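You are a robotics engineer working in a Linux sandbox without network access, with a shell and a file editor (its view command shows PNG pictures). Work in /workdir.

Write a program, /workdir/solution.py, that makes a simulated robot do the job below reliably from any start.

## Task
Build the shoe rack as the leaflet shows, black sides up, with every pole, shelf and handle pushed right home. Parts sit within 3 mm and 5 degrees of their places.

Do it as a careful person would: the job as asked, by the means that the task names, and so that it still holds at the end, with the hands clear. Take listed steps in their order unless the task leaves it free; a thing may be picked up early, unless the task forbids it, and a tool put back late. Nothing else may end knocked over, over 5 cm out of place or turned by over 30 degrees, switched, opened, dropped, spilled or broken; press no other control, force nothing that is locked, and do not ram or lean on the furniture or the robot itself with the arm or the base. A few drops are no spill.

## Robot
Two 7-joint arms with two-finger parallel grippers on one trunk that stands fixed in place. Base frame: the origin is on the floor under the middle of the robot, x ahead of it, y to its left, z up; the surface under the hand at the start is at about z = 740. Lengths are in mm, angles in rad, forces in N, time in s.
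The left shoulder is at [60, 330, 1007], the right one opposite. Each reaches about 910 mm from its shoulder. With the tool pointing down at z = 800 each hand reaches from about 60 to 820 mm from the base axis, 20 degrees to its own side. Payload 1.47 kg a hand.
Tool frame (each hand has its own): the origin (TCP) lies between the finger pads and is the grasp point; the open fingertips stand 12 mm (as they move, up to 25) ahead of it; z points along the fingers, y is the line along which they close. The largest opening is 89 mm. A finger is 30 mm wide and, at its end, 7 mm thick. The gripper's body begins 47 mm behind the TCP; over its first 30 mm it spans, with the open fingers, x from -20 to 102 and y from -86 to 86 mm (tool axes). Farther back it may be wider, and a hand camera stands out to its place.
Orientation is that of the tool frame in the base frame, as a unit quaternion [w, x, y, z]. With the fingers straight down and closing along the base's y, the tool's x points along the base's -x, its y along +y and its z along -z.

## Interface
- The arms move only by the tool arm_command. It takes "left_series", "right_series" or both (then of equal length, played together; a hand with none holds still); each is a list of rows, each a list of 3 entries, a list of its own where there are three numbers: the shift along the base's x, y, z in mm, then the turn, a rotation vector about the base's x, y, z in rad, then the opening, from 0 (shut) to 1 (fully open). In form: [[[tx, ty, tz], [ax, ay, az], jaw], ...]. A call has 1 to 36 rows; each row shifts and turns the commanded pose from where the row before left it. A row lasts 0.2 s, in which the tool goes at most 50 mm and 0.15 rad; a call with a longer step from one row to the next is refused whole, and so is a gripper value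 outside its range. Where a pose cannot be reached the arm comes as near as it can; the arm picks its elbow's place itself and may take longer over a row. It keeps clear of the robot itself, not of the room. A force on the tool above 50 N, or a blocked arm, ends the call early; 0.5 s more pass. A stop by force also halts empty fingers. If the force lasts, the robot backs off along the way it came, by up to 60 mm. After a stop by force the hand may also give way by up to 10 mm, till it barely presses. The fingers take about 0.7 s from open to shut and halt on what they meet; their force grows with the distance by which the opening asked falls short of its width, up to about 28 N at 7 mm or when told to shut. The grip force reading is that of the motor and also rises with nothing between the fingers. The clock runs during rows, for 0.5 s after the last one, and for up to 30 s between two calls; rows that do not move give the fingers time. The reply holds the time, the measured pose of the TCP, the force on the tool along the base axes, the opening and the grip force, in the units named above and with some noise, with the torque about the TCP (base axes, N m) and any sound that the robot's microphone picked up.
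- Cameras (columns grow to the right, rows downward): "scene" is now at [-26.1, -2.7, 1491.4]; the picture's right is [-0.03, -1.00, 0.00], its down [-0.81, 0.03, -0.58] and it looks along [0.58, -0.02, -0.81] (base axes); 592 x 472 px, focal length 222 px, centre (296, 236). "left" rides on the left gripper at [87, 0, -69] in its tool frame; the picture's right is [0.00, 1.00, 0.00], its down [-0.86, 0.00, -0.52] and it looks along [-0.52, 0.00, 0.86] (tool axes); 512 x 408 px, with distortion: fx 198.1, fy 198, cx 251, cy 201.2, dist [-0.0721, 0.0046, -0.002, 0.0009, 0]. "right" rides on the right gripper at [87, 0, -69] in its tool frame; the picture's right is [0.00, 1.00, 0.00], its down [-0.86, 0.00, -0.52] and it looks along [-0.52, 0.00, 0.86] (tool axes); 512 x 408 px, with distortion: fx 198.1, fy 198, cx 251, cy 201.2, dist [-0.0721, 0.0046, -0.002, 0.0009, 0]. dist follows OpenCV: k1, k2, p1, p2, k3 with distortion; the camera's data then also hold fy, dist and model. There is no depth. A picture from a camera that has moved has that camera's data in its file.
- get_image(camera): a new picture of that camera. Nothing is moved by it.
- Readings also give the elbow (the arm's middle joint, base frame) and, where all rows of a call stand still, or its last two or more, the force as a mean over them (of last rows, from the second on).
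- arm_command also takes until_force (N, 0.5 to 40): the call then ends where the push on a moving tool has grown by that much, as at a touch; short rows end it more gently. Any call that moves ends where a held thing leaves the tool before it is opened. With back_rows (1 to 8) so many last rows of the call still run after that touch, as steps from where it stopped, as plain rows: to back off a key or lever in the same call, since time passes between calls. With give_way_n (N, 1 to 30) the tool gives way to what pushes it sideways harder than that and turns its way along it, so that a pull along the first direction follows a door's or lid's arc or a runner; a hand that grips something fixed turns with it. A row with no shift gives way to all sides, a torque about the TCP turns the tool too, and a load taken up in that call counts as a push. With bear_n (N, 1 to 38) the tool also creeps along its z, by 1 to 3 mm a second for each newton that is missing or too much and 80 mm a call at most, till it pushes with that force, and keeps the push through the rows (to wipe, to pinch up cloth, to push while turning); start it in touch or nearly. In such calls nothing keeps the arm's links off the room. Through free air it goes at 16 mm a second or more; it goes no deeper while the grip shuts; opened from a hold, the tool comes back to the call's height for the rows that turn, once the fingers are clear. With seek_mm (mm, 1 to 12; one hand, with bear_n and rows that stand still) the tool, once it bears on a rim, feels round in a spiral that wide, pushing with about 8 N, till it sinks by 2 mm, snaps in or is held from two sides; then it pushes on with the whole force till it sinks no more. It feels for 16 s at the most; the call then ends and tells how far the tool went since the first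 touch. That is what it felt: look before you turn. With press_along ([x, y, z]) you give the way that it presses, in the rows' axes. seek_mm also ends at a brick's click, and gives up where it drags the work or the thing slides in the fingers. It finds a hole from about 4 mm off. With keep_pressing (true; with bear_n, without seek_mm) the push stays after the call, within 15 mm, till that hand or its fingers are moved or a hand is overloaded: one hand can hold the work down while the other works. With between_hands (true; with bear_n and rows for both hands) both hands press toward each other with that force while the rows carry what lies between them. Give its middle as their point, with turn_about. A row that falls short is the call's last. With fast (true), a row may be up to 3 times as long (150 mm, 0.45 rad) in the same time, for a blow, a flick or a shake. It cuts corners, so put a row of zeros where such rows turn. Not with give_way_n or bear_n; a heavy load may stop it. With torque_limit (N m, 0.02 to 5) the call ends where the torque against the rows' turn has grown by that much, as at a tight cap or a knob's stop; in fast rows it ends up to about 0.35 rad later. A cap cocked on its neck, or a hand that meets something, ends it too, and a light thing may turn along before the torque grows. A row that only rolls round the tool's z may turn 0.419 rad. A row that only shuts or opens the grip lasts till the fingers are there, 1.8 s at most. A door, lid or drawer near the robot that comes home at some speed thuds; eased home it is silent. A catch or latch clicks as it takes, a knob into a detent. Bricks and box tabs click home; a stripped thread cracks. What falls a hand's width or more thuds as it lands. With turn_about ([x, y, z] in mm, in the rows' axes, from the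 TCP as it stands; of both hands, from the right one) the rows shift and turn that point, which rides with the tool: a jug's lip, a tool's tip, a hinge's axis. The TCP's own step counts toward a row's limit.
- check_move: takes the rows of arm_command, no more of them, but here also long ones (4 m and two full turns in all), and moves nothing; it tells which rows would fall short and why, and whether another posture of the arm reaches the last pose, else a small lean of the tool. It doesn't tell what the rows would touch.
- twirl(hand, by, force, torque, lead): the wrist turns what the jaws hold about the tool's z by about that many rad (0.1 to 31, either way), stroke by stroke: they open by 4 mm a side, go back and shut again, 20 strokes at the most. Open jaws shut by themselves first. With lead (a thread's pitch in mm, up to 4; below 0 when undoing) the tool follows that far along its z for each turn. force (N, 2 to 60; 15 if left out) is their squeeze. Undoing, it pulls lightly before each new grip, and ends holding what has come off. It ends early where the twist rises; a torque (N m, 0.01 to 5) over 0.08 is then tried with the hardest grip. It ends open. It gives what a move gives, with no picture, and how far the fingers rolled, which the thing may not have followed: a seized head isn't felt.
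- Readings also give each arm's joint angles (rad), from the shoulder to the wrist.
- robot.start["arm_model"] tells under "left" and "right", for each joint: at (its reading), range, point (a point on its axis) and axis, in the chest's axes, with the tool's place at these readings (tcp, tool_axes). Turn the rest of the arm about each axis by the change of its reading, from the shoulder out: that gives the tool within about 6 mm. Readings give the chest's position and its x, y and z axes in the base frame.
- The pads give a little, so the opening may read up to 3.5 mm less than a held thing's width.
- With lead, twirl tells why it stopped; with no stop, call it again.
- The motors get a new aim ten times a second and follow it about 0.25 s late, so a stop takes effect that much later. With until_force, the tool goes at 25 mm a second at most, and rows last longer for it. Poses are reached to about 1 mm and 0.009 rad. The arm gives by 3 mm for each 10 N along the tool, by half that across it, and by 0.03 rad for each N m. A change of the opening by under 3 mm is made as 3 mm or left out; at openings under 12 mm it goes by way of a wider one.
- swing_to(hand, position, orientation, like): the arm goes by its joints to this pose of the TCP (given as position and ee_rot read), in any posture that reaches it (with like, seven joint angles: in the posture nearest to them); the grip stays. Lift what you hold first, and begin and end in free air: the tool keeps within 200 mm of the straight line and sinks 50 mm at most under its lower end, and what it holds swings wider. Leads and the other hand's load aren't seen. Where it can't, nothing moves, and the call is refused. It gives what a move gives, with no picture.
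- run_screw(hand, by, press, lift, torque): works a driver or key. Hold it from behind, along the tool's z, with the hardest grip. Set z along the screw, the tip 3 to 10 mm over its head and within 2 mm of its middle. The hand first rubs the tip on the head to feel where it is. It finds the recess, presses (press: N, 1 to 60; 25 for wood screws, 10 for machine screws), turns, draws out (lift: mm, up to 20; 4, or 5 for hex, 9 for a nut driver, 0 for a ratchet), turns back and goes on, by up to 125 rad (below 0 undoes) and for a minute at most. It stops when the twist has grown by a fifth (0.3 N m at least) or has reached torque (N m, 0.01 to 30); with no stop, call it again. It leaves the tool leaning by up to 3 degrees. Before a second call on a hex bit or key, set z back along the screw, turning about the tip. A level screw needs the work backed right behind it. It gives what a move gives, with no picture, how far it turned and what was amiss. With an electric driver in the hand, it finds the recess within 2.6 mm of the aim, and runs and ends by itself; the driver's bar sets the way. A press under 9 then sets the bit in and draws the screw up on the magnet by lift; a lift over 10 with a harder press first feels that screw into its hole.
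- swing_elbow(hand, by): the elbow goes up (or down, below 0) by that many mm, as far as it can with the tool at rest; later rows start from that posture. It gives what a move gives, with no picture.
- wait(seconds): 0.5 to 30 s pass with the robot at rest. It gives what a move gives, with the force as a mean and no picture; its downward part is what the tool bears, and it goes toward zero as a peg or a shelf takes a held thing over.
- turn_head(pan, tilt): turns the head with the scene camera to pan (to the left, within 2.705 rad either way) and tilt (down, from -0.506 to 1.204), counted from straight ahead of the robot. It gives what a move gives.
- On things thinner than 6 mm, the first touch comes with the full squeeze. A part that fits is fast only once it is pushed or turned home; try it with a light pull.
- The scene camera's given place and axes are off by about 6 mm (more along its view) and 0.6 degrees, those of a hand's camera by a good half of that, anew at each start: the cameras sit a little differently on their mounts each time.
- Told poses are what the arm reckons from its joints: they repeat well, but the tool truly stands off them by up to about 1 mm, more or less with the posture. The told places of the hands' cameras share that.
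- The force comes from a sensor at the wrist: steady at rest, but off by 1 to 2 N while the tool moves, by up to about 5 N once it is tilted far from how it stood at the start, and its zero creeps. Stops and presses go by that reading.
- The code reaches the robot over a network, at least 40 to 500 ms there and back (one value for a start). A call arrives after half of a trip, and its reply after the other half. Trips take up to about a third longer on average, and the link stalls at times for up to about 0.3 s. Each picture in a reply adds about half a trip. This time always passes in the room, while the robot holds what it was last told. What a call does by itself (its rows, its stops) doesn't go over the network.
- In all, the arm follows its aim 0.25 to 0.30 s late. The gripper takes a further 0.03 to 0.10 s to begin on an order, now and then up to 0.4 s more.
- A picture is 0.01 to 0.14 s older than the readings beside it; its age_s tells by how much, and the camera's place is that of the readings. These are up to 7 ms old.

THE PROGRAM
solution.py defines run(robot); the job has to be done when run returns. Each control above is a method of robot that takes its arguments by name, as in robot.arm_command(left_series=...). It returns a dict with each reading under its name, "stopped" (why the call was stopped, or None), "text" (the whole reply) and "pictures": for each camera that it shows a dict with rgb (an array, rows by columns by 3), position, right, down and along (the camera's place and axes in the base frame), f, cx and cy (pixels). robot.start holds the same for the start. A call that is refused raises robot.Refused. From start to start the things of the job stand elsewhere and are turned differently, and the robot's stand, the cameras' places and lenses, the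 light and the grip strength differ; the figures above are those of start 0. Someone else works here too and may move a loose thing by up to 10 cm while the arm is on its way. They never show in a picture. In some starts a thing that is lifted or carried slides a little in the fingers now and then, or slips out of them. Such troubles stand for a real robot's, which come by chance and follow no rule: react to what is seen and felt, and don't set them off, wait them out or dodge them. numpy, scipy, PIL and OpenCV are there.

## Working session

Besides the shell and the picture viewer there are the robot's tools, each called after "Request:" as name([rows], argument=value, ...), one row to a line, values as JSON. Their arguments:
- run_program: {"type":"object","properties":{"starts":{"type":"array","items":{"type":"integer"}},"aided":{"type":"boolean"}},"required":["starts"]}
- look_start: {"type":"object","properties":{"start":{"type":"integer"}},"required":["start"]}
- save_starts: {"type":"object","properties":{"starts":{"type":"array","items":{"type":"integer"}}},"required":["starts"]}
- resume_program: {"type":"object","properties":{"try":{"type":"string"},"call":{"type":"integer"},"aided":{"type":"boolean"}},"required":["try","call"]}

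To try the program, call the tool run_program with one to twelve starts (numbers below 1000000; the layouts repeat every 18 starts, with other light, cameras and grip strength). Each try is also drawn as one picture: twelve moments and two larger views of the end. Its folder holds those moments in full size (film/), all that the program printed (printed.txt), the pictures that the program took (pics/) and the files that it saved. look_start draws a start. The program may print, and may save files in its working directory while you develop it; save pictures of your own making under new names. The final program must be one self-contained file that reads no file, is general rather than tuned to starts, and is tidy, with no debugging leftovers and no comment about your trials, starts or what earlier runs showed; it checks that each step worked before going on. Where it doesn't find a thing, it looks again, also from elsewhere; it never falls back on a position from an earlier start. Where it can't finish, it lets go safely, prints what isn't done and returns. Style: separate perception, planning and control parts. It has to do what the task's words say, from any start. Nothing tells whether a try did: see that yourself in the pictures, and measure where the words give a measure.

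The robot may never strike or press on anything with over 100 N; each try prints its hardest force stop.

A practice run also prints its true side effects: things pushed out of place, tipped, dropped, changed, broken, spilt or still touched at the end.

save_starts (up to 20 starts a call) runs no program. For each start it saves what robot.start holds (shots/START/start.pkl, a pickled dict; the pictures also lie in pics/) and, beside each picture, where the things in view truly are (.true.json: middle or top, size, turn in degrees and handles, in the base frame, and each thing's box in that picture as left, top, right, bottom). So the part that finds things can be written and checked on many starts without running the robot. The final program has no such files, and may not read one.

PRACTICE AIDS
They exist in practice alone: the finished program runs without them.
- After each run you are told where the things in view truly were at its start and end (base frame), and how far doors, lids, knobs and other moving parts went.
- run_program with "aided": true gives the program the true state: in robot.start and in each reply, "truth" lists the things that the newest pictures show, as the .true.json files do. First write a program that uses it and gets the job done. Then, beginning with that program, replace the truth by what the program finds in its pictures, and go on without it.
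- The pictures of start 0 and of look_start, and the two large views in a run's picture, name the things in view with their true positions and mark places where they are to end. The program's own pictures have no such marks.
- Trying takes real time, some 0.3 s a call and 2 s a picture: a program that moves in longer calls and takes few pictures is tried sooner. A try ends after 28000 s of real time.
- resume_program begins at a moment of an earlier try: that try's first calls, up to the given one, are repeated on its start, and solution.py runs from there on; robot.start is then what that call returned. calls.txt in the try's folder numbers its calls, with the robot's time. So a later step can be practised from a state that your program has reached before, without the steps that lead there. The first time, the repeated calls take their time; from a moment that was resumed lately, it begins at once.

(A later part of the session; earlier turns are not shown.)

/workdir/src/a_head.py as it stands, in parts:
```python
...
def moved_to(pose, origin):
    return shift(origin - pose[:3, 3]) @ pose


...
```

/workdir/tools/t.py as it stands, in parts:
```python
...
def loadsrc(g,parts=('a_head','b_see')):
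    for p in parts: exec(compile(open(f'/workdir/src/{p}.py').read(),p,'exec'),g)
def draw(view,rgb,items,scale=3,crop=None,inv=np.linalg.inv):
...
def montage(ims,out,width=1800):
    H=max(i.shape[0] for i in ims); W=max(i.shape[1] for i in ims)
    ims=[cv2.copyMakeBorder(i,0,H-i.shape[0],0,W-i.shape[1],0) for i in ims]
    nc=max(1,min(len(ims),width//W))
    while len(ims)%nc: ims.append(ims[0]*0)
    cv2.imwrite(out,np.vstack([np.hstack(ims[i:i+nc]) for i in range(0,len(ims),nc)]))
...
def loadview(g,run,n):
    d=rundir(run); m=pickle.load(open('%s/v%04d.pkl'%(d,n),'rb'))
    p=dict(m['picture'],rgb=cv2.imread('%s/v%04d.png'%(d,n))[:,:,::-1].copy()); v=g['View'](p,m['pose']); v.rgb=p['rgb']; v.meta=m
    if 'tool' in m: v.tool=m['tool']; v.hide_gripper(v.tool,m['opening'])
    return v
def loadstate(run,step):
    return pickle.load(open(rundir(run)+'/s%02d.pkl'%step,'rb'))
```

```bash
cd /workdir; sed -n 1,330p src/e_job.py
```

```text
# ======================================================================================
# The job
# ======================================================================================

FINGERTIPS = np.array([0, 0, fingertip_reach(0)])
FINGER_HALF_WIDTH = 15.0
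POLE_GRIPS = (25, 16, 8)   # how far under its top a pole may be held
FREE_DEPTH = 7.5           # how far a pole goes into a socket before it needs a push
HANDLE_FELT_TOP = 58.0     # a handle's top over its seats, as the pads feel it under a firm push
HOME = 2.0                 # how far above its seat a pressed part may be felt
TRIES = 7

POLE_RODS = [((0, 0, 5), (0, 0, POLE_LENGTH - 5), POLE_RADIUS)]
PANEL_RODS = [((-HALF_SPAN, 0, -z), (HALF_SPAN, 0, -z), 10) for z in (10, 60, 110)]
SHELF_RODS = [(corner(x, 1, 23), corner(x, -1, 23), 23) for x in (-0.9, 0, 0.9)]
HANDLE_RODS = [((x, HALF_SPAN, 0), (x, -HALF_SPAN, 0), 9) for x in (-8, 22, HANDLE_HEIGHT)]


class Builder:
    """Builds the rack in the leaflet's order. Each hand serves its own end of the rack.

    A step goes on from whatever state it finds, so after a mishap it is simply called again.
    """

    def __init__(self, robot):
        self.arms = Arms(robot)
        self.cameras = Cameras(robot, self.arms.aim)
        self.layout = Layout()
        self.planner = Planner(robot, self.layout)
        self.at_rest = {hand: False for hand in HANDS}
        self.mishaps = self.misses = 0     # in the step at hand

    def steps(self):
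        """The steps as (name, method, arguments)."""
        steps = [("finding the parts", self.survey, ())]
        steps += [(f"checking the {hand} camera", self.calibrate, (hand,)) for hand in HANDS]
        for storey in (0, 1):
            for hand, x_sign in itertools.product(HANDS, (-1, 1)):
                name = f"{'front' if x_sign < 0 else 'rear'} {hand} pole on shelf {storey + 1}"
                steps.append((name, self.fit_pole, (hand, storey, (x_sign, SIDE[hand]))))
            steps += [(f"{hand} panel on shelf {storey + 1}", self.fit_panel, (hand, storey)) for hand in HANDS[::-1]]
            steps.append((f"shelf {storey + 2}", self.fit_shelf, (HANDS[storey], storey + 1)))
        return steps + [(f"{hand} handle", self.fit_handle, (hand,)) for hand in HANDS]

    def build(self):
        """Does the steps, and leaves the hands empty and clear. Returns the names of the steps not done."""
        steps = self.steps()
        while steps and self.attempt(*steps[0]):
            del steps[0]
        for hand in HANDS:
            self.attempt(f"clearing the {hand} hand", self.withdraw, (hand,))
        return [name for name, _, _ in steps]

    def attempt(self, name, method, arguments):
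        self.mishaps = self.misses = 0
        while self.mishaps < TRIES:
            try:
                method(*arguments)
                return True
            except (Mishap, self.arms.robot.Refused) as trouble:
                self.mishaps += 1
                self.misses += isinstance(trouble, Miss)
                print(f"{name}: {trouble}")
        return False

    def aim_off(self):
        """How far along the rack to aim beside where it is seen: nothing, unless a part has missed twice."""
        return 0.0 if self.misses < 2 else 3.0 * (-1) ** self.misses

    # ---- getting about ----

    def look(self, hand):
        return self.cameras.from_hand(hand, self.arms.pose(hand), self.arms.opening(hand))

    def go(self, hand, goal, ignore=(), stride=40.0):
        load, balls = self.arms.load[hand], None
        if load:
            ignore, balls = [*ignore, load.source], load.balls()
        route = self.planner.route(hand, self.arms.aim[hand], goal, self.arms.opening(hand), balls, ignore)
        self.at_rest[hand] = False
        for stage in stages(self.arms.aim[hand], route):
            self.arms.travel(hand, stage, stride)
            for _ in range(2):
                if self.planner.elbow_droop(hand, stage[-1], self.arms.elbow(hand)) > 15:
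                    self.arms.raise_elbow(hand)

    def rest(self, hand):
        if not self.at_rest[hand]:
            pose = self.planner.rest(hand)
            self.go(hand, pose)
            if self.arms.is_twisted(hand):
                self.arms.swing_to(hand, pose, self.planner.bearing(hand, origin_of(pose)))
            self.at_rest[hand] = True

    def unwind(self, hand):
        if self.arms.is_twisted(hand):
            self.rest(hand)

    def make_ready(self, hand):
        """Gets ready for work with one hand, with the other one out of the way."""
        self.rest(OTHER[hand])
        self.unwind(hand)

    def put_back(self, hand):
        """Sets what the hand holds down where it was taken from."""
        load = self.arms.load[hand]
        self.go(hand, shift(135 * UP) @ load.taken_at, stride=20.0)
        self.arms.touch(hand, -140 * UP, 3.0, 4.5)
        self.arms.release(hand, load.width + 8)
        self.arms.move_by(hand, 70 * UP)

    def withdraw(self, hand):
        if self.arms.load[hand]:
            self.put_back(hand)
        self.rest(hand)

    # ---- finding things ----

    def survey(self):
        for hand in HANDS:
            pose = self.planner.rest(hand)
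            self.arms.swing_to(hand, pose, self.planner.bearing(hand, origin_of(pose)))
        for pan, tilt in ((0, 0), (0.25, 0.1), (-0.25, 0.1)):
            if self.find_parts(self.cameras.overview(pan, tilt)):
                self.layout.fence_off_leaflet()
                return
        self.layout.rack = None
        raise Mishap("not all parts were found")

    def find_parts(self, view):
        """Enters in the layout roughly where the parts are. Returns whether all showed clearly."""
        layout, scores = self.layout, []

        def find(outline, guess, reach, yaw_reach, contrast):
            pose, score = find_on_table(view, outline, guess, reach, yaw_reach * DEG, 8, contrast)
            scores.append(score)
            return pose

        layout.rack = find(cloth_outline, level((500, 0, TABLE_Z), 0), (160, 240), 25, 0.12)
        layout.block = find(block_outline, layout.rack @ shift(240, 0, 0), (120, 200), 35, 0.3)
        for hand, side in SIDE.items():
            layout.stands[hand] = find(stand_outline, layout.rack @ shift(60, side * 300, 0), (200, 100), 25, 0.3)
            beyond = layout.rack @ shift(60, side * 500, 0) @ turn(side * 90 * DEG * UP)
            layout.spare_shelves[hand] = find(cloth_outline, beyond, (140, 220), 25, 0.12)
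            layout.spare_handles[hand] = layout.rack @ shift(-220, side * 135, COLLAR_RADIUS)
        return min(scores) > 0.2

    def calibrate(self, hand):
        """Finds how the hand's camera sits, from views of the base shelf's sockets."""
        self.make_ready(hand)
        self.arms.grip(hand, 0)
        layout, sightings = self.layout, []
        for swing, tilt, distance, inward in ((0, 20, 330, 130), (80, 5, 270, 0), (-80, 5, 270, 60),
                                              (-30, 35, 270, 30), (10, 0, 250, 0)):
            target = place(layout.rack_end(0, SIDE[hand]), (0, -SIDE[hand] * inward, 0))
            heading = self.planner.bearing(hand, target) + SIDE[hand] * swing * DEG
            self.go(hand, viewing_pose(target, heading, tilt * DEG, distance))
            view = self.look(hand)
            found = find_shelf(view, layout.rack)
            if found:
                layout.rack, sockets = found
                sightings += [(view.pose, signs, unit((spot - view.eye) @ view.pose[:3, :3])) for signs, spot in sockets.items()]
        if len(sightings) < 8:
            raise Mishap("too few sockets of the base shelf were seen")
        step, rack, misfit = solve_mount(sightings, layout.rack)
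        if misfit > 1.0:
            raise Mishap("the views of the base shelf do not agree")
        layout.rack, self.cameras.mount[hand] = rack, nudge(self.cameras.mount[hand], step)
        self.sight_block(hand)
        layout.stands[hand] = self.sight_fixture(hand, "panel stand", find_stand, layout.stands[hand])

    def sight_fixture(self, hand, name, finder, guess):
        """Finds a wooden fixture from right above it, or else from other sides."""
        target = origin_of(guess) + 30 * UP
        for swing, tilt, distance in ((0, 20, 320), (-25, 30, 350), (25, 25, 350)):
            heading = (yaw_of(guess) + self.planner.bearing(hand, target)) / 2 + swing * DEG
            self.go(hand, self.planner.within_reach(hand, viewing_pose(target, heading, tilt * DEG, distance, 14 * DEG)))
            pose = finder(self.look(hand), guess)
            if pose is not None:
                return pose
        raise Mishap(f"the {name} was not found")

    def sight_block(self, hand):
        finder = functools.partial(find_block, full_holes=self.layout.full_holes)
        self.layout.block = self.sight_fixture(hand, "block", finder, self.layout.block)

    def track_rack(self, hand):
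        """Finds the rack again by its top shelf, most exactly at the hand's end. Returns how far it had moved."""
        layout, view, side = self.layout, self.look(hand), SIDE[hand]
        before = layout.shelf(layout.top_level)
        pose, _ = find_shelf_outline(view, before)
        pose, support = find_rack_end(view, pose, side, layout.topmost_at(side))
        if support < 0.6:
            raise Mishap("the rack was not found")
        layout.rack = pose @ shift(-layout.top_level * TIER * UP)
        return np.linalg.norm(difference(before, pose)[0])

    def sight_rack(self, hand):
        self.watch_end(hand, self.layout.top_level)
        self.track_rack(hand)

    def sight_sockets(self, hand, storey, wanted):
        """Finds open sockets of the rack's top shelf, and with them the rack. Returns them by corner."""
        layout, view = self.layout, self.look(hand)
        sockets = find_sockets(view, layout.shelf(storey), 10, layout.open_sockets(storey))
        if not set(wanted) <= set(sockets):
            self.sight_rack(hand)
            raise Mishap("the socket was not where it was expected")
        layout.rack = settle_on_sockets(view, layout.shelf(storey), sockets) @ shift(-storey * TIER * UP)
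        return sockets

    # ---- pressing ----

    @contextlib.contextmanager
    def pressing(self, hand, top, dome, ignore, force):
        """Keeps the shut fingertips pressed on a spot that is at top once its part is home.

        dome is the spot's radius, or 0 where it is flat. Gives how far above home the spot is felt.
        """
        arms = self.arms
        if arms.jaw[hand] > 0:
            arms.grip(hand, 0)
        contact = FINGERTIPS if dome else FINGERTIPS - FINGER_HALF_WIDTH * AHEAD

        def approach(heading, tilt):
            touching = tool_pose(top - dome * UP, heading, tilt) @ shift(-contact - dome * UP)
            return [shift(rise * UP) @ touching for rise in (22, 0)]

        tilts = tilts_near(5, 5, 30)
        hover, home = approach(*self.planner.best_stance(hand, top, approach, 0, tilts, ignore, swings=(0, -30, 30)))
        self.go(hand, hover, ignore)
        arms.align(hand, hover, contact, 1.0)
        free, wanted = arms.force(hand), place(home, contact)[2]
        arms.touch(hand, -28 * UP, 3.0, 2.5)
        left_over = arms.press(hand, contact, force, wanted - 8, free) - wanted
        if left_over < -4:
            arms.travel(hand, [hover], 10.0)
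            self.sight_rack(hand)
            raise Mishap("the part was not under the fingers that were to press it")
        try:
            yield left_over
        finally:
            arms.ease_off(hand)
            arms.travel(hand, [hover], 10.0)

    def press_home(self, hand, top, dome, ignore, force):
        with self.pressing(hand, top, dome, ignore, force) as left_over:
            return left_over

    def steadying(self, hand):
        """Holds the hand's end of the rack down, since the top sways under a push."""
        layout, side = self.layout, SIDE[hand]
        height = HANDLE_FELT_TOP if side in layout.rack_handles else END_BAR_TOP - SHELF_HEIGHT
        return self.pressing(hand, place(layout.rack_end(2, side), height * UP), 0, [("shelf", 2), ("handle", side)], 18.0)

    # ---- poles ----

    def fit_pole(self, hand, storey, signs):
        self.make_ready(hand)
        if (storey, signs) not in self.layout.rack_poles:
            if not self.arms.load[hand]:
                self.fetch_pole(hand, self.layout.socket(storey, signs))
            self.insert_pole(hand, storey, signs)
        top, name = self.layout.pole_top(storey, signs), ("pole", storey, signs)
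        if not any(self.press_home(hand, top, POLE_RADIUS, [name], force) < HOME for force in (35.0, 45.0)):
            raise Mishap("the pole did not go home")

    def track_block(self, hand, empty_holes):
        outline = functools.partial(block_outline, empty_holes=empty_holes)
        self.layout.block, _ = fit(self.look(hand), outline, self.layout.block, (2, 2, 0, 0, 0, 0.005))

    def fetch_pole(self, hand, socket):
        """Draws a pole from the block, in a hold that also suits its socket. A pole's frame is at its lower tip."""
        layout, arms, planner = self.layout, self.arms, self.planner
        own = [hole for hole in layout.full_holes if (hole < 4) == (hand == "left")]
        hole = min(own, key=lambda hole: abs(hole - 3.5))

        def holding(tip, heading, tilt, depth):
            return tool_pose(tip + (POLE_LENGTH - depth) * UP, heading, tilt)

        def approach(heading, hold):
            return [holding(layout.hole_floor(hole) + rise * UP, heading, *hold) for rise in (hold[1] + 35, 0)]

        holds = {(tilt, depth): cost + max(POLE_GRIPS) - depth
                 + planner.strain(hand, [holding(socket + 16 * UP, planner.bearing(hand, socket), tilt, depth)], 10)
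                 for tilt, cost in tilts_near(15, 0, 35).items() for depth in POLE_GRIPS}
        stance = planner.best_stance(hand, layout.hole_floor(hole), approach, 24, holds, [("hole", hole)])
        arms.grip(hand, 24)
        self.go(hand, approach(*stance)[0])
        self.track_block(hand, layout.empty_holes())
        hover, grasp = approach(*stance)
        if arms.follow(hand, [grasp], 5.0, until_force=5.0):
            arms.align(hand, grasp, np.zeros(3), 0.7)
            arms.take(hand, level(layout.hole_floor(hole), stance[0]), POLE_RODS, ("hole", hole), (7, 12))
        load = arms.load[hand]
        if not load:
            arms.grip(hand, 24)
            arms.travel(hand, [hover], 15.0)
            self.sight_block(hand)
            raise Mishap("no pole came between the fingers")
        arms.move_by(hand, (BLOCK_SIZE[2] - BLOCK_FLOOR + 30) * UP, 6.0)
        self.track_block(hand, layout.empty_holes() + [hole])
        tip = layout.hole_floor(hole) + (arms.pose(hand)[2, 3] - load.taken_at[2, 3]) * UP
        load.pose = inverse(arms.pose(hand)) @ level(tip, stance[0])

    def insert_pole(self, hand, storey, signs):
        layout, arms, load = self.layout, self.arms, self.arms.load[hand]
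        socket, tip = layout.socket(storey, signs), origin_of(load.pose)

        def above_socket(heading, tilt):
            return [level(socket + rise * UP, heading) @ inverse(load.pose) for rise in (20, -SOCKET_DEPTH)]

        heading, _ = self.planner.best_stance(hand, socket, above_socket, 10, {0: 0}, swings=(0, -20, 20, -40, 40))
        self.go(hand, level(socket + 25 * UP, heading) @ shift(-45, 0, 0) @ inverse(load.pose))
        socket = self.sight_sockets(hand, storey, [signs])[signs]
        hover = level(socket + 16 * UP, heading) @ inverse(load.pose)
        arms.travel(hand, [hover], 15.0)
        arms.align(hand, hover, tip, 0.6)
        entered = True
        with contextlib.suppress(Slip):     # a pole that slips here lands in its socket, as pressing will show
            entered = arms.touch(hand, -29 * UP, 4.0) and place(arms.pose(hand), tip)[2] < socket[2] - FREE_DEPTH / 2
            if entered:
                arms.touch(hand, -14 * UP, 19.0)
        if not entered:
            arms.travel(hand, [shift(10 * UP) @ hover], 10.0)
            self.feel_for_tip(hand, place(layout.shelf(storey), corner(0.4 * signs[0], 0.7 * signs[1], CLOTH_TOP)), heading)
            raise Mishap("the pole did not go into its socket")
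        arms.release(hand, 26)
        layout.full_holes.remove(load.source[1])
```

```bash
cd /workdir; sed -n 330,620p src/e_job.py; cat src/f_run.py src/dev.py; cat tools/mk.py; cat tmp/trk2.py
```

```text
        layout.full_holes.remove(load.source[1])
        layout.rack_poles.append((storey, signs))
        arms.move_by(hand, (max(POLE_GRIPS) + 42) * UP)

    def feel_for_tip(self, hand, spot, heading):
        """Finds how far a pole has slid in the fingers, by touching its tip on a known spot."""
        arms, load = self.arms, self.arms.load[hand]
        hover = level(spot + 40 * UP, heading) @ inverse(load.pose)
        self.go(hand, hover)
        if arms.touch(hand, -55 * UP, 2.5, 3.0):
            load.pose = load.pose @ shift((spot - origin_of(arms.pose(hand) @ load.pose)) * UP)
        arms.travel(hand, [hover], 15.0)

    # ---- panels ----

    def fit_panel(self, hand, storey):
        self.make_ready(hand)
        if not self.arms.load[hand]:
            self.fetch_panel(hand, storey)
        self.slide_panel_on(hand, storey)

    def fetch_panel(self, hand, storey):
        """Draws a panel off its stand. A panel's frame is in the middle of its top edge."""
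        layout, arms = self.layout, self.arms
        source = ("slot", hand, min(layout.full_slots[hand]))
        start, end = layout.slot(*source[1:]), layout.rack_end(storey, SIDE[hand]) @ shift(PANEL_HEIGHT * UP)
        holds = [tool_pose((offset, 0, 3), 0, tilt * DEG) for offset in (0, -25, 25, -50) for tilt in (5, 15, 25)]
        paths = [[start, shift(130 * UP) @ start], [shift(POLE_LENGTH * UP) @ end, end]]
        hold = self.planner.best_hold(hand, holds, paths, 24, [source])
        arms.grip(hand, 40)
        for vantage, reach in ((tool_pose((-20, 0, 90), 0, 15 * DEG), 10), (tool_pose((-30, 0, 130), 0, 20 * DEG), (35, 20))):
            self.go(hand, start @ vantage)
            panel = find_panel(self.look(hand), start, reach)
            if panel is not None:
                break
        else:
            layout.stands[hand] = self.sight_fixture(hand, "panel stand", find_stand, layout.stands[hand])
            raise Mishap("the panel was not on its stand")
        arms.grip(hand, 24)
        hover = panel @ shift(32 * UP) @ hold
        self.go(hand, hover, [source])
        if arms.follow(hand, [panel @ hold], 5.0, until_force=4.0):
            arms.align(hand, panel @ hold, np.zeros(3), 0.7)
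            arms.take(hand, panel, PANEL_RODS, source, (0.7, 4))
        if not arms.load[hand]:
            arms.grip(hand, 24)
            arms.travel(hand, [hover], 15.0)
            raise Mishap("the panel did not come between the fingers")
        arms.move_by(hand, 130 * UP, 15.0)

    def slide_panel_on(self, hand, storey):
        layout, arms, load, side = self.layout, self.arms, self.arms.load[hand], SIDE[hand]
        over_poles = POLE_LENGTH - SOCKET_DEPTH + 18

        def hand_at(outward, rise):
            return layout.rack_end(storey, side) @ shift(0, side * outward, PANEL_HEIGHT + rise) @ inverse(load.pose)

        self.go(hand, hand_at(45, over_poles))
        self.track_rack(hand)
        hover = hand_at(self.aim_off(), over_poles)
        arms.travel(hand, [hover], 15.0)
        arms.align(hand, hover, place(load.pose, [(s * HALF_SPAN, 0, -PANEL_HEIGHT) for s in (1, -1)]), 1.0)
        arms.touch(hand, -(over_poles + 4) * UP, 3.0, 4.5)
        if arms.pose(hand)[2, 3] > hand_at(0, 20)[2, 3]:
            arms.travel(hand, [hover], 15.0)
            raise Miss("the panel did not slide down the poles")
        arms.release(hand, 24)
        layout.full_slots[hand].remove(load.source[2])
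        layout.rack_panels.append((storey, side))
        arms.move_by(hand, 70 * UP)

    # ---- shelves ----

    def fit_shelf(self, hand, storey):
        layout, watcher = self.layout, OTHER[hand]
        for either in HANDS:
            if not self.arms.load[either]:
                self.unwind(either)
        if layout.top_level < storey:
            self.watch_end(watcher, storey)
            if not self.arms.load[hand]:
                self.watch_end(hand, storey)
                loose = shift((SOCKET_DEPTH - FREE_DEPTH) * UP) @ layout.shelf(storey)
                if not all(self.end_is_on_poles(looker, storey, loose) for looker in HANDS):
                    self.track_rack(hand)
                    self.rest(hand)
                    self.fetch_shelf(hand, storey)
            if self.arms.load[hand]:
                self.swing_shelf_over(hand, storey)
                self.set_shelf_on(hand, storey)
            del layout.spare_shelves[hand]
            layout.top_level = storey
        left_over = [self.press_home(presser, place(layout.shelf(storey), corner(0, SIDE[presser], END_BAR_TOP)), 0,
                                     [("shelf", storey)], 45.0) for presser in (watcher, hand, watcher, hand)]
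        if max(left_over[2:]) > HOME:
            raise Mishap("the shelf did not go home")

    def watch_end(self, hand, storey, distance=260):
        """Brings the hand's camera over its end of the rack, clear of a shelf that comes to this storey."""
        target = place(self.layout.rack_end(storey, SIDE[hand]), (0, -SIDE[hand] * 30, 25))

        def pose_for(heading, tilt):
            return [viewing_pose(target, heading, tilt, distance, 14 * DEG)]

        tilts = tilts_near(20, 20, 50)
        self.go(hand, pose_for(*self.planner.best_stance(hand, target, pose_for, 60, tilts, swings=(0, -20, 20)))[0])
        if not self.arms.load[hand]:
            self.arms.grip(hand, 60)

    def end_is_on_poles(self, hand, storey, guess):
        """Whether the hand's camera sees a shelf's sockets right over the poles at its end of the rack."""
        seen, end = find_held_shelf(self.look(hand), guess, -SIDE[hand]), corner(0, SIDE[hand])
        if seen is None:
            return False
        off = place(seen, end) - place(self.layout.shelf(storey), end)
        return np.linalg.norm(off[:2]) < 4.5 and abs(off[2] - SOCKET_DEPTH / 2) < SOCKET_DEPTH

    def fetch_shelf(self, hand, storey):
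        """Lifts the hand's spare shelf by its near end bar."""
        layout, arms, side, source = self.layout, self.arms, SIDE[hand], ("spare", hand)
        close, far_off = (tool_pose(corner(-0.2, y * side, z), 0, 15 * DEG) for y, z in ((1, 150), (0.5, 330)))
        for vantage in (close, far_off, close):
            self.go(hand, layout.spare_shelves[hand] @ vantage)
            found = find_shelf(self.look(hand), layout.spare_shelves[hand])
            if found:
                shelf = layout.spare_shelves[hand] = found[0]
                if all((x, side) in found[1] for x in (1, -1)):
                    break
        else:
            raise Mishap("the shelf was not found")
        # The further the fingers lean outward, the deeper they get between the bar and the cloth.
        manners = [(lean, 0) for lean in (18, 15, 12, 9, 7)] + [(7, tilt) for tilt in range(5, 31, 5)]
        holds = [turn(-side * lean * DEG * AHEAD, corner(0, side, 30)) @ tool_pose(corner(0, side, 24), 0, -tilt * DEG)
                 @ shift(-FINGERTIPS) for lean, tilt in manners]
        hold = self.planner.best_hold(hand, holds, [[shelf], [layout.shelf(storey)]], 24, list(layout.boxes()))
        hover = shelf @ hold @ shift(-22 * UP)
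        arms.grip(hand, 23)
        self.go(hand, hover, [source])
        if self.mishaps < 3 and not find_sockets(self.look(hand), shelf, 2, [(1, side), (-1, side)]):
            raise Mishap("the shelf was no longer where it had been seen")
        arms.align(hand, hover, FINGERTIPS, 0.6)
        arms.touch(hand, 30 * hover[:3, 2], 2.0)
        if place(inverse(shelf) @ arms.pose(hand), FINGERTIPS)[2] < END_BAR_TOP - 5.5:
            arms.take(hand, shelf, SHELF_RODS, source, (10.5, 19))
        if not arms.load[hand]:
            arms.grip(hand, 23)
            arms.travel(hand, [hover], 15.0)
            raise Mishap("the end bar did not come between the fingers")
        arms.move_by(hand, 40 * UP, 8.0)

    def swing_shelf_over(self, hand, storey):
        """Brings the shelf over the poles with its far end raised. Each end of the rack counts as its own hand saw it."""
        layout, arms, load, side = self.layout, self.arms, self.arms.load[hand], SIDE[hand]
        near, far = corner(0, side), corner(0, -side)
        raised = shift((SOCKET_DEPTH + 25) * UP) @ turn(-side * 6 * DEG * AHEAD, near)
        near_end = place(layout.rack, near)
        if np.linalg.norm((place(arms.pose(hand) @ load.pose, near) - near_end)[:2]) < 30:
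            return
        standby = load.taken_at @ load.pose @ raised
        lift = storey * TIER * UP - np.clip(place(standby, near)[0] - 300, 0, 50) * AHEAD
        arms.travel(hand, [shift(lift) @ standby @ inverse(load.pose)], 20.0, 0.05)
        if self.track_rack(OTHER[hand]) > 10:
            raise Mishap("the rack had moved")
        layout.rack = match_level(layout.rack, [near, far], [near_end, place(layout.rack, far)], np.ones(2))
        arms.travel(hand, [layout.shelf(storey) @ raised @ inverse(load.pose)], 20.0, 0.08)

    def sight_far_end(self, hand, storey):
        """Finds how the shelf hangs in the hand, with the other hand's camera; it backs off if it has to."""
        tool, load, side = self.arms.pose(hand), self.arms.load[hand], SIDE[hand]
        believed = tool @ load.pose
        for distance in (None, 310, 350):
            if distance:
                self.watch_end(OTHER[hand], storey, distance)
            seen = find_held_shelf(self.look(OTHER[hand]), believed, side)
            if seen is not None:
                ends = place(believed, corner(0, side)), place(seen, corner(0, -side))
                load.pose = inverse(tool) @ shelf_between(*ends, side, believed[:3, 0])
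                return
        raise Mishap("the shelf's far end was not seen")

    def set_shelf_on(self, hand, storey):
        """Lines the shelf up under the other hand's camera, and sets it on the poles."""
        layout, arms, load, side, watcher = self.layout, self.arms, self.arms.load[hand], SIDE[hand], OTHER[hand]
        near, far = corner(0, side), corner(0, -side)
        for rise in (14, 6, 5):
            self.sight_far_end(hand, storey)
            hover = layout.shelf(storey) @ shift(0, self.aim_off(), SOCKET_DEPTH + rise) @ inverse(load.pose)
            arms.follow(hand, [hover], 8.0, 0.03)
        arms.align(hand, hover, place(load.pose, [near, far]), 1.0)
        if not (arms.touch(hand, -20 * UP, 4.0) and self.end_is_on_poles(watcher, storey, arms.pose(hand) @ load.pose)):
            arms.move_by(hand, 30 * UP, 8.0)
            raise Miss("the shelf did not settle on the poles")
        arms.touch(hand, -6 * UP, 12.0)
        arms.release(hand, load.width + 7)
        arms.move_by(hand, 45 * UP)

    # ---- handles ----

    def fit_handle(self, hand):
        layout, side = self.layout, SIDE[hand]
        self.make_ready(hand)
        if side not in layout.rack_handles:
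            if not self.arms.load[hand]:
                self.rest(hand)
                self.fetch_handle(hand)
            self.sight_rack(OTHER[hand])
            with self.steadying(OTHER[hand]):
                self.insert_handle(hand)
        tops = [place(layout.rack_end(2, side), (x, 0, HANDLE_FELT_TOP)) for x in (0, 65, -65)]
        left_over = [self.press_home(hand, top, 0, [("handle", side)], force) for top, force in zip(tops, (45, 38, 38))]
        if max(left_over[1:]) > HOME:
            raise Mishap("the handle did not go home")

    def fetch_handle(self, hand):
        """Picks up a handle by its bar, with the camera toward the leg that is to be the rear one."""
        layout, arms, side = self.layout, self.arms, SIDE[hand]
        bar = np.array([HANDLE_HEIGHT, side * 8, HANDLE_RADIUS - COLLAR_RADIUS])

        def above_bar(height, lean, tilt=0):
            return turn(-lean * DEG * LEFT, bar) @ tool_pose(bar + height * UP, side * 90 * DEG, tilt * DEG)

        arms.grip(hand, 26)
        for vantage, reach, yaw_reach in ((above_bar(150, 15, 15), (70, 90), 20), (above_bar(260, 15, 20), 160, 180)):
            self.go(hand, layout.spare_handles[hand] @ vantage)
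            handle = find_handle(self.look(hand), layout.spare_handles[hand], reach, yaw_reach * DEG)
            if handle is not None:
                break
        else:
            raise Mishap("the handle was not found")
        layout.spare_handles[hand] = handle
        holds = [above_bar(19, lean) for lean in (3, 7, 12)]
        hover = shift(35 * UP) @ handle @ self.planner.best_hold(hand, holds, [[shift(60 * UP) @ handle, handle]], 26, ["table"])
        self.go(hand, hover, ["table"])
        if self.mishaps < 3 and not shows_handle_at(self.look(hand), handle, side):
            raise Mishap("the handle was no longer where it had been seen")
        arms.align(hand, hover, FINGERTIPS, 0.7)
        arms.touch(hand, -41 * UP, 2.0, 3.0)
        if place(arms.pose(hand), FINGERTIPS)[2] < TABLE_Z + 7:
            arms.move_by(hand, 1.0 * UP)
            arms.take(hand, handle @ turn(1.3 * DEG * LEFT), HANDLE_RODS, ("spare handle", hand), (12, 17))
        if not arms.load[hand]:
            arms.grip(hand, 26)
            arms.travel(hand, [hover], 15.0)
            raise Mishap("the handle did not come between the fingers")
        arms.move_by(hand, 60 * UP, 10.0)
        beside = place(layout.rack_end(1, side), (-220, side * 90, 100))
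        self.go(hand, moved_to(arms.aim[hand], beside))

    def insert_handle(self, hand):
        layout, arms, load, side = self.layout, self.arms, self.arms.load[hand], SIDE[hand]

        def hand_at(ahead, outward, rise, roll=0):
            standing = frame((ahead, side * outward, PEG_LENGTH + rise), side * LEFT, UP)
            pose = layout.rack_end(2, side) @ standing @ inverse(load.pose)
            return turn(side * roll * DEG * layout.rack[:3, 0], origin_of(pose)) @ pose

        self.go(hand, layout.rack_end(2, side) @ tool_pose((-85, side * 75, 100), 0, 27 * DEG))
        self.sight_sockets(hand, 2, [(1, side), (-1, side)])
        self.go(hand, hand_at(-80, -100, 30, 50))
        seen = find_held_handle(self.look(hand), arms.pose(hand) @ load.pose, side)
        if seen is None:
            raise Mishap("the handle was not seen in the hand")
        load.pose = inverse(arms.pose(hand)) @ seen
        hover, pegs = hand_at(0, self.aim_off(), 4), place(load.pose, [(-PEG_LENGTH, y, 0) for y in (HALF_SPAN, -HALF_SPAN)])
        self.go(hand, hand_at(0, 0, 25))
        arms.travel(hand, [hover], 15.0)
        arms.align(hand, hover, pegs, 0.8)
        free, entered = arms.steady_force(hand), True
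        with contextlib.suppress(Slip):     # a handle that slips here stays in its sockets, as pressing will show
            entered = arms.touch(hand, -17 * UP, 9.0) and arms.pose(hand)[2, 3] < hand_at(0, 0, -3.5)[2, 3]
            if entered:
                bar = place(load.pose, (HANDLE_HEIGHT, 0, 0))
                arms.press(hand, bar, 44.0, place(hand_at(0, 0, -PEG_LENGTH - 4), bar)[2], free)
                arms.ease_off(hand)
                entered = arms.is_held_back(hand, free)
        if not entered:
            arms.travel(hand, [hand_at(0, 0, 20)], 10.0)
            raise Miss("the handle did not go into its sockets")
        arms.release(hand, 30)
        layout.rack_handles.append(side)
        arms.move_by(hand, -60 * arms.aim[hand][:3, 2])


def run(robot):
    not_done = Builder(robot).build()
    print("Not done: " + "; ".join(not_done) + "." if not_done else "The shoe rack is built.")

# ---------------------------------------------------------------- development harness
import pickle, os, time, traceback, functools
np.set_printoptions(precision=1, suppress=True, linewidth=200)
class Spy:
    def __init__(s, robot): s.r=robot; s.n=0; s.start=robot.start; s.Refused=robot.Refused; s.npic=0; s.t=0; s.truth=None
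    def __getattr__(s, name):
        f=getattr(s.r,name)
        def g(**kw):
            s.n+=1; r=f(**kw)
            if 'truth' in r: s.truth=r['truth']
            if not T0 and s.truth and name=='get_image': T0.extend(s.truth)
            s.t=r.get('clock',s.t)
            if name!='get_image':
                for l in r['text'].split('\n'):
                    if not l.startswith(('clock','left_','right_','chest','head pan','left joints allow','right joints allow','stops so far')) and 'changed by as much as was asked' not in l: log('  >>',l[:200])
            return r
        return g
SPY=None; BUILDER=None; T0=[]; LOG=open('log.txt','w')
def log(*a): print('[%d|%.0f]'%(SPY.n,SPY.t),*a,file=LOG,flush=True)
def fmt(v):
    if isinstance(v,np.ndarray) and v.shape==(4,4):
        return '<%.1f %.1f %.1f y%.2f z(%.3f %.3f %.3f)>'%(*v[:3,3],yaw_of(v)/DEG,*v[:3,2])
    if isinstance(v,(tuple,list)): return '('+', '.join(fmt(x) for x in v)+')'
    if isinstance(v,dict): return '{'+', '.join('%s:%s'%(k,fmt(x)) for k,x in v.items())+'}'
    if isinstance(v,(float,np.floating)): return '%.3f'%v
    if isinstance(v,View): return 'V%s'%getattr(v,'id','')
    if callable(v): return getattr(v,'__name__','f')
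    return str(v)
def trace(name,owner=None,args=False,after=None):
    f=getattr(owner,name) if owner else globals()[name]
    @functools.wraps(f)
    def g(*a,**k):
        r=f(*a,**k)
        log(name,fmt(a[1 if owner else 0:]) if args else '','->',fmt(r),after(*a) if after else '')
        return r
    if owner: setattr(owner,name,g)
    else: globals()[name]=g
def swivel(s,hand):
    m=SPY.start['arm_model'][hand]; q=s.reading[hand+'_joint angles']; T=np.eye(4)
    for a,p,at,qq in list(zip(m['axis'],m['point'],m['at'],q))[:4]: T=T@turn(unit(a)*(qq-at),np.array(p))
    S=np.array(m['point'][0]); W=place(T,m['point'][5])-S; E=place(T,m['point'][3])-S; w=unit(W); e=unit(E-w*(E@w)); up=unit(UP-w*w[2])
    return SIDE[hand]*np.arctan2(e@np.cross(up,w),e@up)/DEG
def armstate(s,hand,*a):
    r=s.reading; return '%s at %s F%s T%s o%.1f j3 %.2f j7 %.2f sw%.0f'%(hand,fmt(s.pose(hand)),s.force(hand),r[hand+'_wrist_torque'],s.opening(hand),r[hand+'_joint angles'][2],r[hand+'_joint angles'][6],swivel(s,hand))+(' other %s'%s.force(OTHER[hand]) if abs(s.force(OTHER[hand])[2])>5 else '')
for n in [n for n in list(globals()) if n.startswith('find_') and n!='find_bore']+['solve_mount']: trace(n)
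for n in ('travel','align','grip','touch','press','ease_off','steady_force','swing_to','raise_elbow'): trace(n,Arms,after=armstate)
trace('best_stance',Planner); trace('best_hold',Planner); trace('end_is_on_poles',Builder); trace('track_rack',Builder); trace('press_home',Builder)
_route=Planner.route
def route(s,hand,start,goal,opening,load=None,ignore=()):
    r=_route(s,hand,start,goal,opening,load,ignore); path=[start]+r
    ps=np.array([blend(a,b,k/12) for a,b in zip(path,path[1:]) for k in range(13)])
    log('route',[tuple(np.round(origin_of(p)).astype(int).tolist()) for p in r],'gap %.0f stretch %.0f'%(s.gaps(hand,ps,opening,load,ignore).min(),s.stretch(hand,ps).max())); return r
Planner.route=route
_vinit=View.__init__
def vinit(s,picture,pose=None):
    _vinit(s,picture,pose); s.picture=picture; s.id=SPY.n
View.__init__=vinit
def saveview(v,name,**kw):
    p={k:x for k,x in v.picture.items() if k!='rgb'}
    cv2.imwrite('v%04d.png'%v.id,v.picture['rgb'][:,:,::-1]); pickle.dump(dict(picture=p,pose=v.pose,name=name,truth=SPY.truth,**kw),open('v%04d.pkl'%v.id,'wb')); log('view',v.id,name)
    for h in HANDS:
      l=BUILDER and BUILDER.arms.load[h]
      if l and SPY.truth:
        kind,mid={'hole':('pole',(0,0,79)),'slot':('panel',(0,0,-60)),'spare':('shelf',(0,0,23)),'spare handle':('handle',(25,0,0))}.get(l.source[0],('pole',(0,0,79)))
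        c=place(BUILDER.arms.pose(h)@l.pose,mid); ts=[t for t in SPY.truth if t['name'].endswith(kind)]
        if ts:
            t=min(ts,key=lambda t:np.linalg.norm(t['centre']-c)); log('   HELD',kind,'truth-belief',np.array(t['centre'])-c,'tilt',t['tilt'],'yaw',t['yaw'])
    if SPY.truth and TRUTH: log('   truth',' '.join('%s%s|%s,%s'%(t['name'].split()[-1][:2],[int(c) for c in t['centre']],t['yaw'],t['tilt']) for t in SPY.truth if t['name'].split()[-1] in TRUTH and not any(u['name']==t['name'] and np.linalg.norm(np.subtract(u['centre'],t['centre']))<4 for u in T0)))
_fh=Cameras.from_hand; _ov=Cameras.overview
def fh(s,hand,tool,opening):
    v=_fh(s,hand,tool,opening); saveview(v,hand,tool=tool,opening=opening); return v
def ov(s,*a):
    v=_ov(s,*a); saveview(v,'scene'); return v
Cameras.from_hand=fh; Cameras.overview=ov
def getstate(b):
    return dict(layout=b.layout.__dict__,aim=b.arms.aim,jaw=b.arms.jaw,load={h:l and l.__dict__ for h,l in b.arms.load.items()},reading={k:v for k,v in b.arms.reading.items() if k not in('pictures','truth')},
      cameras={k:v for k,v in b.cameras.__dict__.items() if k!='robot'},own={k:v for k,v in b.__dict__.items() if k not in('arms','cameras','layout','planner','robot','steps')},n=SPY.n)
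def restore_loads(b,st):
    for h,l in st.get('load',{}).items():
        if l: b.arms.load[h]=Load.__new__(Load); b.arms.load[h].__dict__.update(l)
def run(robot):
    global SPY,BUILDER
    SPY=Spy(robot); first=0
    if RESUME:
        st=pickle.load(open(RESUME,'rb')); SPY.start=st['start']; first=st['step']; SPY.n=st['n']
    b=BUILDER=Builder(SPY)
    if RESUME:
        b.layout.__dict__.update(st['layout']); b.arms.aim=st['aim']; b.arms.jaw=st['jaw']; b.arms.reading=st['reading']; restore_loads(b,st); b.cameras.__dict__.update(st['cameras']); b.__dict__.update(st['own'])
    t0=time.process_time(); steps=b.steps()
    def wrap(i,name,method):
        def g(*a):
            if not os.path.exists('s%02d.pkl'%i): pickle.dump(dict(getstate(b),start=SPY.start,step=i),open('s%02d.pkl'%i,'wb'))
            log('=====',i,name)
            try: return method(*a)
            except Exception as e:
                log('EXC',traceback.format_exc()[-900:] if not isinstance(e,Mishap) else repr(e)); print('(step',i,'call %d)'%SPY.n,end=' '); raise
        return g
    todo=[(name,wrap(i,name,m),a) for i,(name,m,a) in enumerate(steps)][first:STOP]
    b.steps=lambda: todo
    if STOP: b.withdraw=lambda hand: None
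    nsteps=len(todo)
    print('NOT DONE',b.build()[:1])
    pickle.dump(dict(getstate(b),start=SPY.start,step=first+nsteps),open('s%02d.pkl'%(first+nsteps),'wb'))
    print('calls',SPY.n,'clock',SPY.t,'cpu %.0f'%(time.process_time()-t0))
#!/usr/bin/env python3
"""mk.py final | mk.py [resume=RUN:STEP] [stop=N] [truth=pole,shelf]"""
import sys,pickle,glob,types
src=''.join(open(f'/workdir/src/{p}.py').read() for p in ('a_head','b_see','c_plan','d_move','e_job','f_run'))
if 'final' not in sys.argv:
    o=dict(a.split('=') for a in sys.argv[1:]); res=None
    if 'resume' in o:
        r,s=o['resume'].split(':'); r=r.split('.'); d=glob.glob('/workdir/runs/%03d_start%s'%(int(r[0]),r[1] if len(r)>1 else '*'))[0]; res='%s/s%02d.pkl'%(d,int(s))
        print('try',d.split('/')[-1],'call',pickle.load(open(res,'rb'))['n'])
    src+='\nRESUME=%r\nSTOP=%s\nTRUTH=%r\n'%(res,o.get('stop','None'),o.get('truth','').split(',') if 'truth' in o else None)+open('/workdir/src/dev.py').read()
    if 'extra' in o: src+=open(o['extra']).read()
open('/workdir/solution.py','w').write(src)
compile(src,'solution.py','exec')
import sys,re; sys.path.insert(0,'tools')
from t import *
G=globals(); loadsrc(G)
np.set_printoptions(precision=1,suppress=True)
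for d in sorted(glob.glob('runs/048_start*')):
    run='%d.%s'%(int(d[5:8]),d.split('start')[1]); step=None
    for l in open(d+'/log.txt'):
        m=re.search(r'===== (\d+)',l)
        if m: step=int(m.group(1))
        m=re.search(r'view (\d+) (left|right)',l)
        if m: n,hand=int(m.group(1)),m.group(2)
        m=re.search(r'find_shelf_outline +-> \(<(\S+) (\S+) (\S+) y(\S+)',l)
        if m and step>=17:
            p=[float(x) for x in m.groups()]; pose=level(p[:3],p[3]*DEG); V=loadview(G,run,n)
            t=[t for t in V.meta['truth'] if t['name'].endswith('shelf') and t['centre'][2]>1000][0]['centre']
            q,s=find_rack_end(V,pose,SIDE[hand],'handle')
            print(run,step,n,hand,(origin_of(pose)-t)[:2],(origin_of(q)-t)[:2],'%.2f'%s)
```

```bash
cd /workdir; cat tools/t.py; python3 tmp/trk2.py
```

```text
import sys,pickle,glob,time,json
import numpy as np, cv2
from scipy.spatial.transform import Rotation
def loadsrc(g,parts=('a_head','b_see')):
    for p in parts: exec(compile(open(f'/workdir/src/{p}.py').read(),p,'exec'),g)
def draw(view,rgb,items,scale=3,crop=None,inv=np.linalg.inv):
    im=cv2.resize(rgb[:,:,::-1],None,fx=scale,fy=scale,interpolation=cv2.INTER_CUBIC)
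    m=cv2.resize(np.isnan(view.layers[...,0]).astype(np.uint8),None,fx=scale,fy=scale,interpolation=cv2.INTER_NEAREST)
    cs,_=cv2.findContours(m,cv2.RETR_LIST,cv2.CHAIN_APPROX_NONE); cv2.drawContours(im,cs,-1,(255,128,0),1)
    for k,(outline,pose) in enumerate(items):
        T=inv(pose); rows=outline(T[:3,:3]@view.eye+T[:3,3])
        uv=(view.project(rows[:,:3]@pose[:3,:3].T+pose[:3,3])+0.5)*scale-0.5
        for u,v in uv:
            if abs(u)<9999 and abs(v)<9999: cv2.circle(im,(int(u*16),int(v*16)),16,[(0,0,255),(0,255,0),(0,255,255),(255,0,255)][k%4],-1,cv2.LINE_AA,4)
    if crop: im=im[crop[1]*scale:crop[3]*scale,crop[0]*scale:crop[2]*scale]
    return im
def montage(ims,out,width=1800):
    H=max(i.shape[0] for i in ims); W=max(i.shape[1] for i in ims)
    ims=[cv2.copyMakeBorder(i,0,H-i.shape[0],0,W-i.shape[1],0) for i in ims]
    nc=max(1,min(len(ims),width//W))
    while len(ims)%nc: ims.append(ims[0]*0)
    cv2.imwrite(out,np.vstack([np.hstack(ims[i:i+nc]) for i in range(0,len(ims),nc)]))
def rundir(run):
    r=str(run).split('.'); return glob.glob('/workdir/runs/%03d_start%s'%(int(r[0]),r[1] if len(r)>1 else '*'))[0]
def loadview(g,run,n):
    d=rundir(run); m=pickle.load(open('%s/v%04d.pkl'%(d,n),'rb'))
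    p=dict(m['picture'],rgb=cv2.imread('%s/v%04d.png'%(d,n))[:,:,::-1].copy()); v=g['View'](p,m['pose']); v.rgb=p['rgb']; v.meta=m
    if 'tool' in m: v.tool=m['tool']; v.hide_gripper(v.tool,m['opening'])
    return v
def loadstate(run,step):
    return pickle.load(open(rundir(run)+'/s%02d.pkl'%step,'rb'))
48.53 17 722 left [ 2.  -0.2] [2.1 7.6] 0.69
48.53 17 737 left [ 0.4 14.4] [ 0.9 -1.9] 0.63
48.53 17 758 left [ 0.6 -0.5] [0.6 1.1] 0.91
48.53 18 848 right [1.8 0.5] [1.8 0.1] 0.95
48.55 17 734 left [-0.5 -1.3] [-0.5  3.2] 0.66
48.55 17 746 left [ 0.5 -1.5] [ 0.7 -5.4] 0.60
48.55 17 757 left [ 0.5 -1.6] [ 0.4 -0.9] 0.86
48.55 18 842 right [0.2 1.4] [0.1 0.6] 0.79
48.58 17 690 left [  0.3 -11.9] [-0.4 -0. ] 0.67
48.58 17 700 left [0.8 1.1] [0.8 0.7] 0.66
48.58 17 722 left [0.7 0.2] [0.7 0.2] 0.89
48.58 18 818 right [ 0.3 -4.1] [0.4 0.6] 0.92
48.58 18 842 right [-0.4  1.5] [-0.6  1.4] 0.65
48.58 18 855 right [0.2 0.7] [0.2 1. ] 0.77
48.61 17 744 left [ -0.7 -13.4] [-0.1 -2.7] 0.68
48.61 17 754 left [ 0.2 -0.9] [-0.  -6.1] 0.65
48.61 17 773 left [-0.3 -0.5] [-0.2 -0.5] 0.83
48.61 18 860 right [1.9 3. ] [1.9 0.1] 0.47
48.61 18 864 right [2.1 2.9] [ 2.  -0.2] 0.45
48.61 18 868 right [1.6 2.4] [ 1.5 -0.8] 0.46
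```

```bash
cd /workdir; cat > tmp/trk3.py <<'E'
import sys,re; sys.path.insert(0,'tools')
from t import *
G=globals(); loadsrc(G)
ims=[]
for run,n in (('48.53',722),('48.55',734),('48.55',746),('48.61',754),('48.53',758),('48.58',842)):
    V=loadview(G,run,n)
    t=[t for t in V.meta['truth'] if t['name'].endswith('shelf') and t['centre'][2]>1000][0]
    hs=[h for h in V.meta['truth'] if h['name'].endswith('handle')]
    print(run,n,t['centre'],t['yaw'],[(h['centre'],h['tilt']) for h in hs])
    st=loadstate(run,17); rack=st['layout']['rack']
    pose=moved_to(rack,np.array([*t['centre'][:2],740+2*171.]))
    side=1 if V.meta['name']=='left' else -1
    ims.append(draw(V,V.rgb,[(functools.partial(rack_end_outline,side=side,fitted='handle'),pose)],scale=2,crop=(100,30,400,330)))
montage(ims,'tmp/o.png')
E
python3 tmp/trk3.py
```

```text
48.53 722 [530.0, -125.0, 1105.0] 90.0 [([530.0, 79.0, 1154.0], 2)]
48.55 734 [531.0, -10.0, 1105.0] 92.0 [([524.0, 192.0, 1152.0], 0)]
48.55 746 [531.0, -9.0, 1105.0] 92.0 [([524.0, 194.0, 1151.0], 0)]
48.61 754 [479.0, -14.0, 1105.0] 88.0 [([487.0, 188.0, 1152.0], 0)]
48.53 758 [526.0, -130.0, 1105.0] 92.0 [([520.0, 73.0, 1152.0], 1)]
48.58 842 [487.0, -46.0, 1105.0] 90.0 [([488.0, 157.0, 1152.0], 0)]
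```

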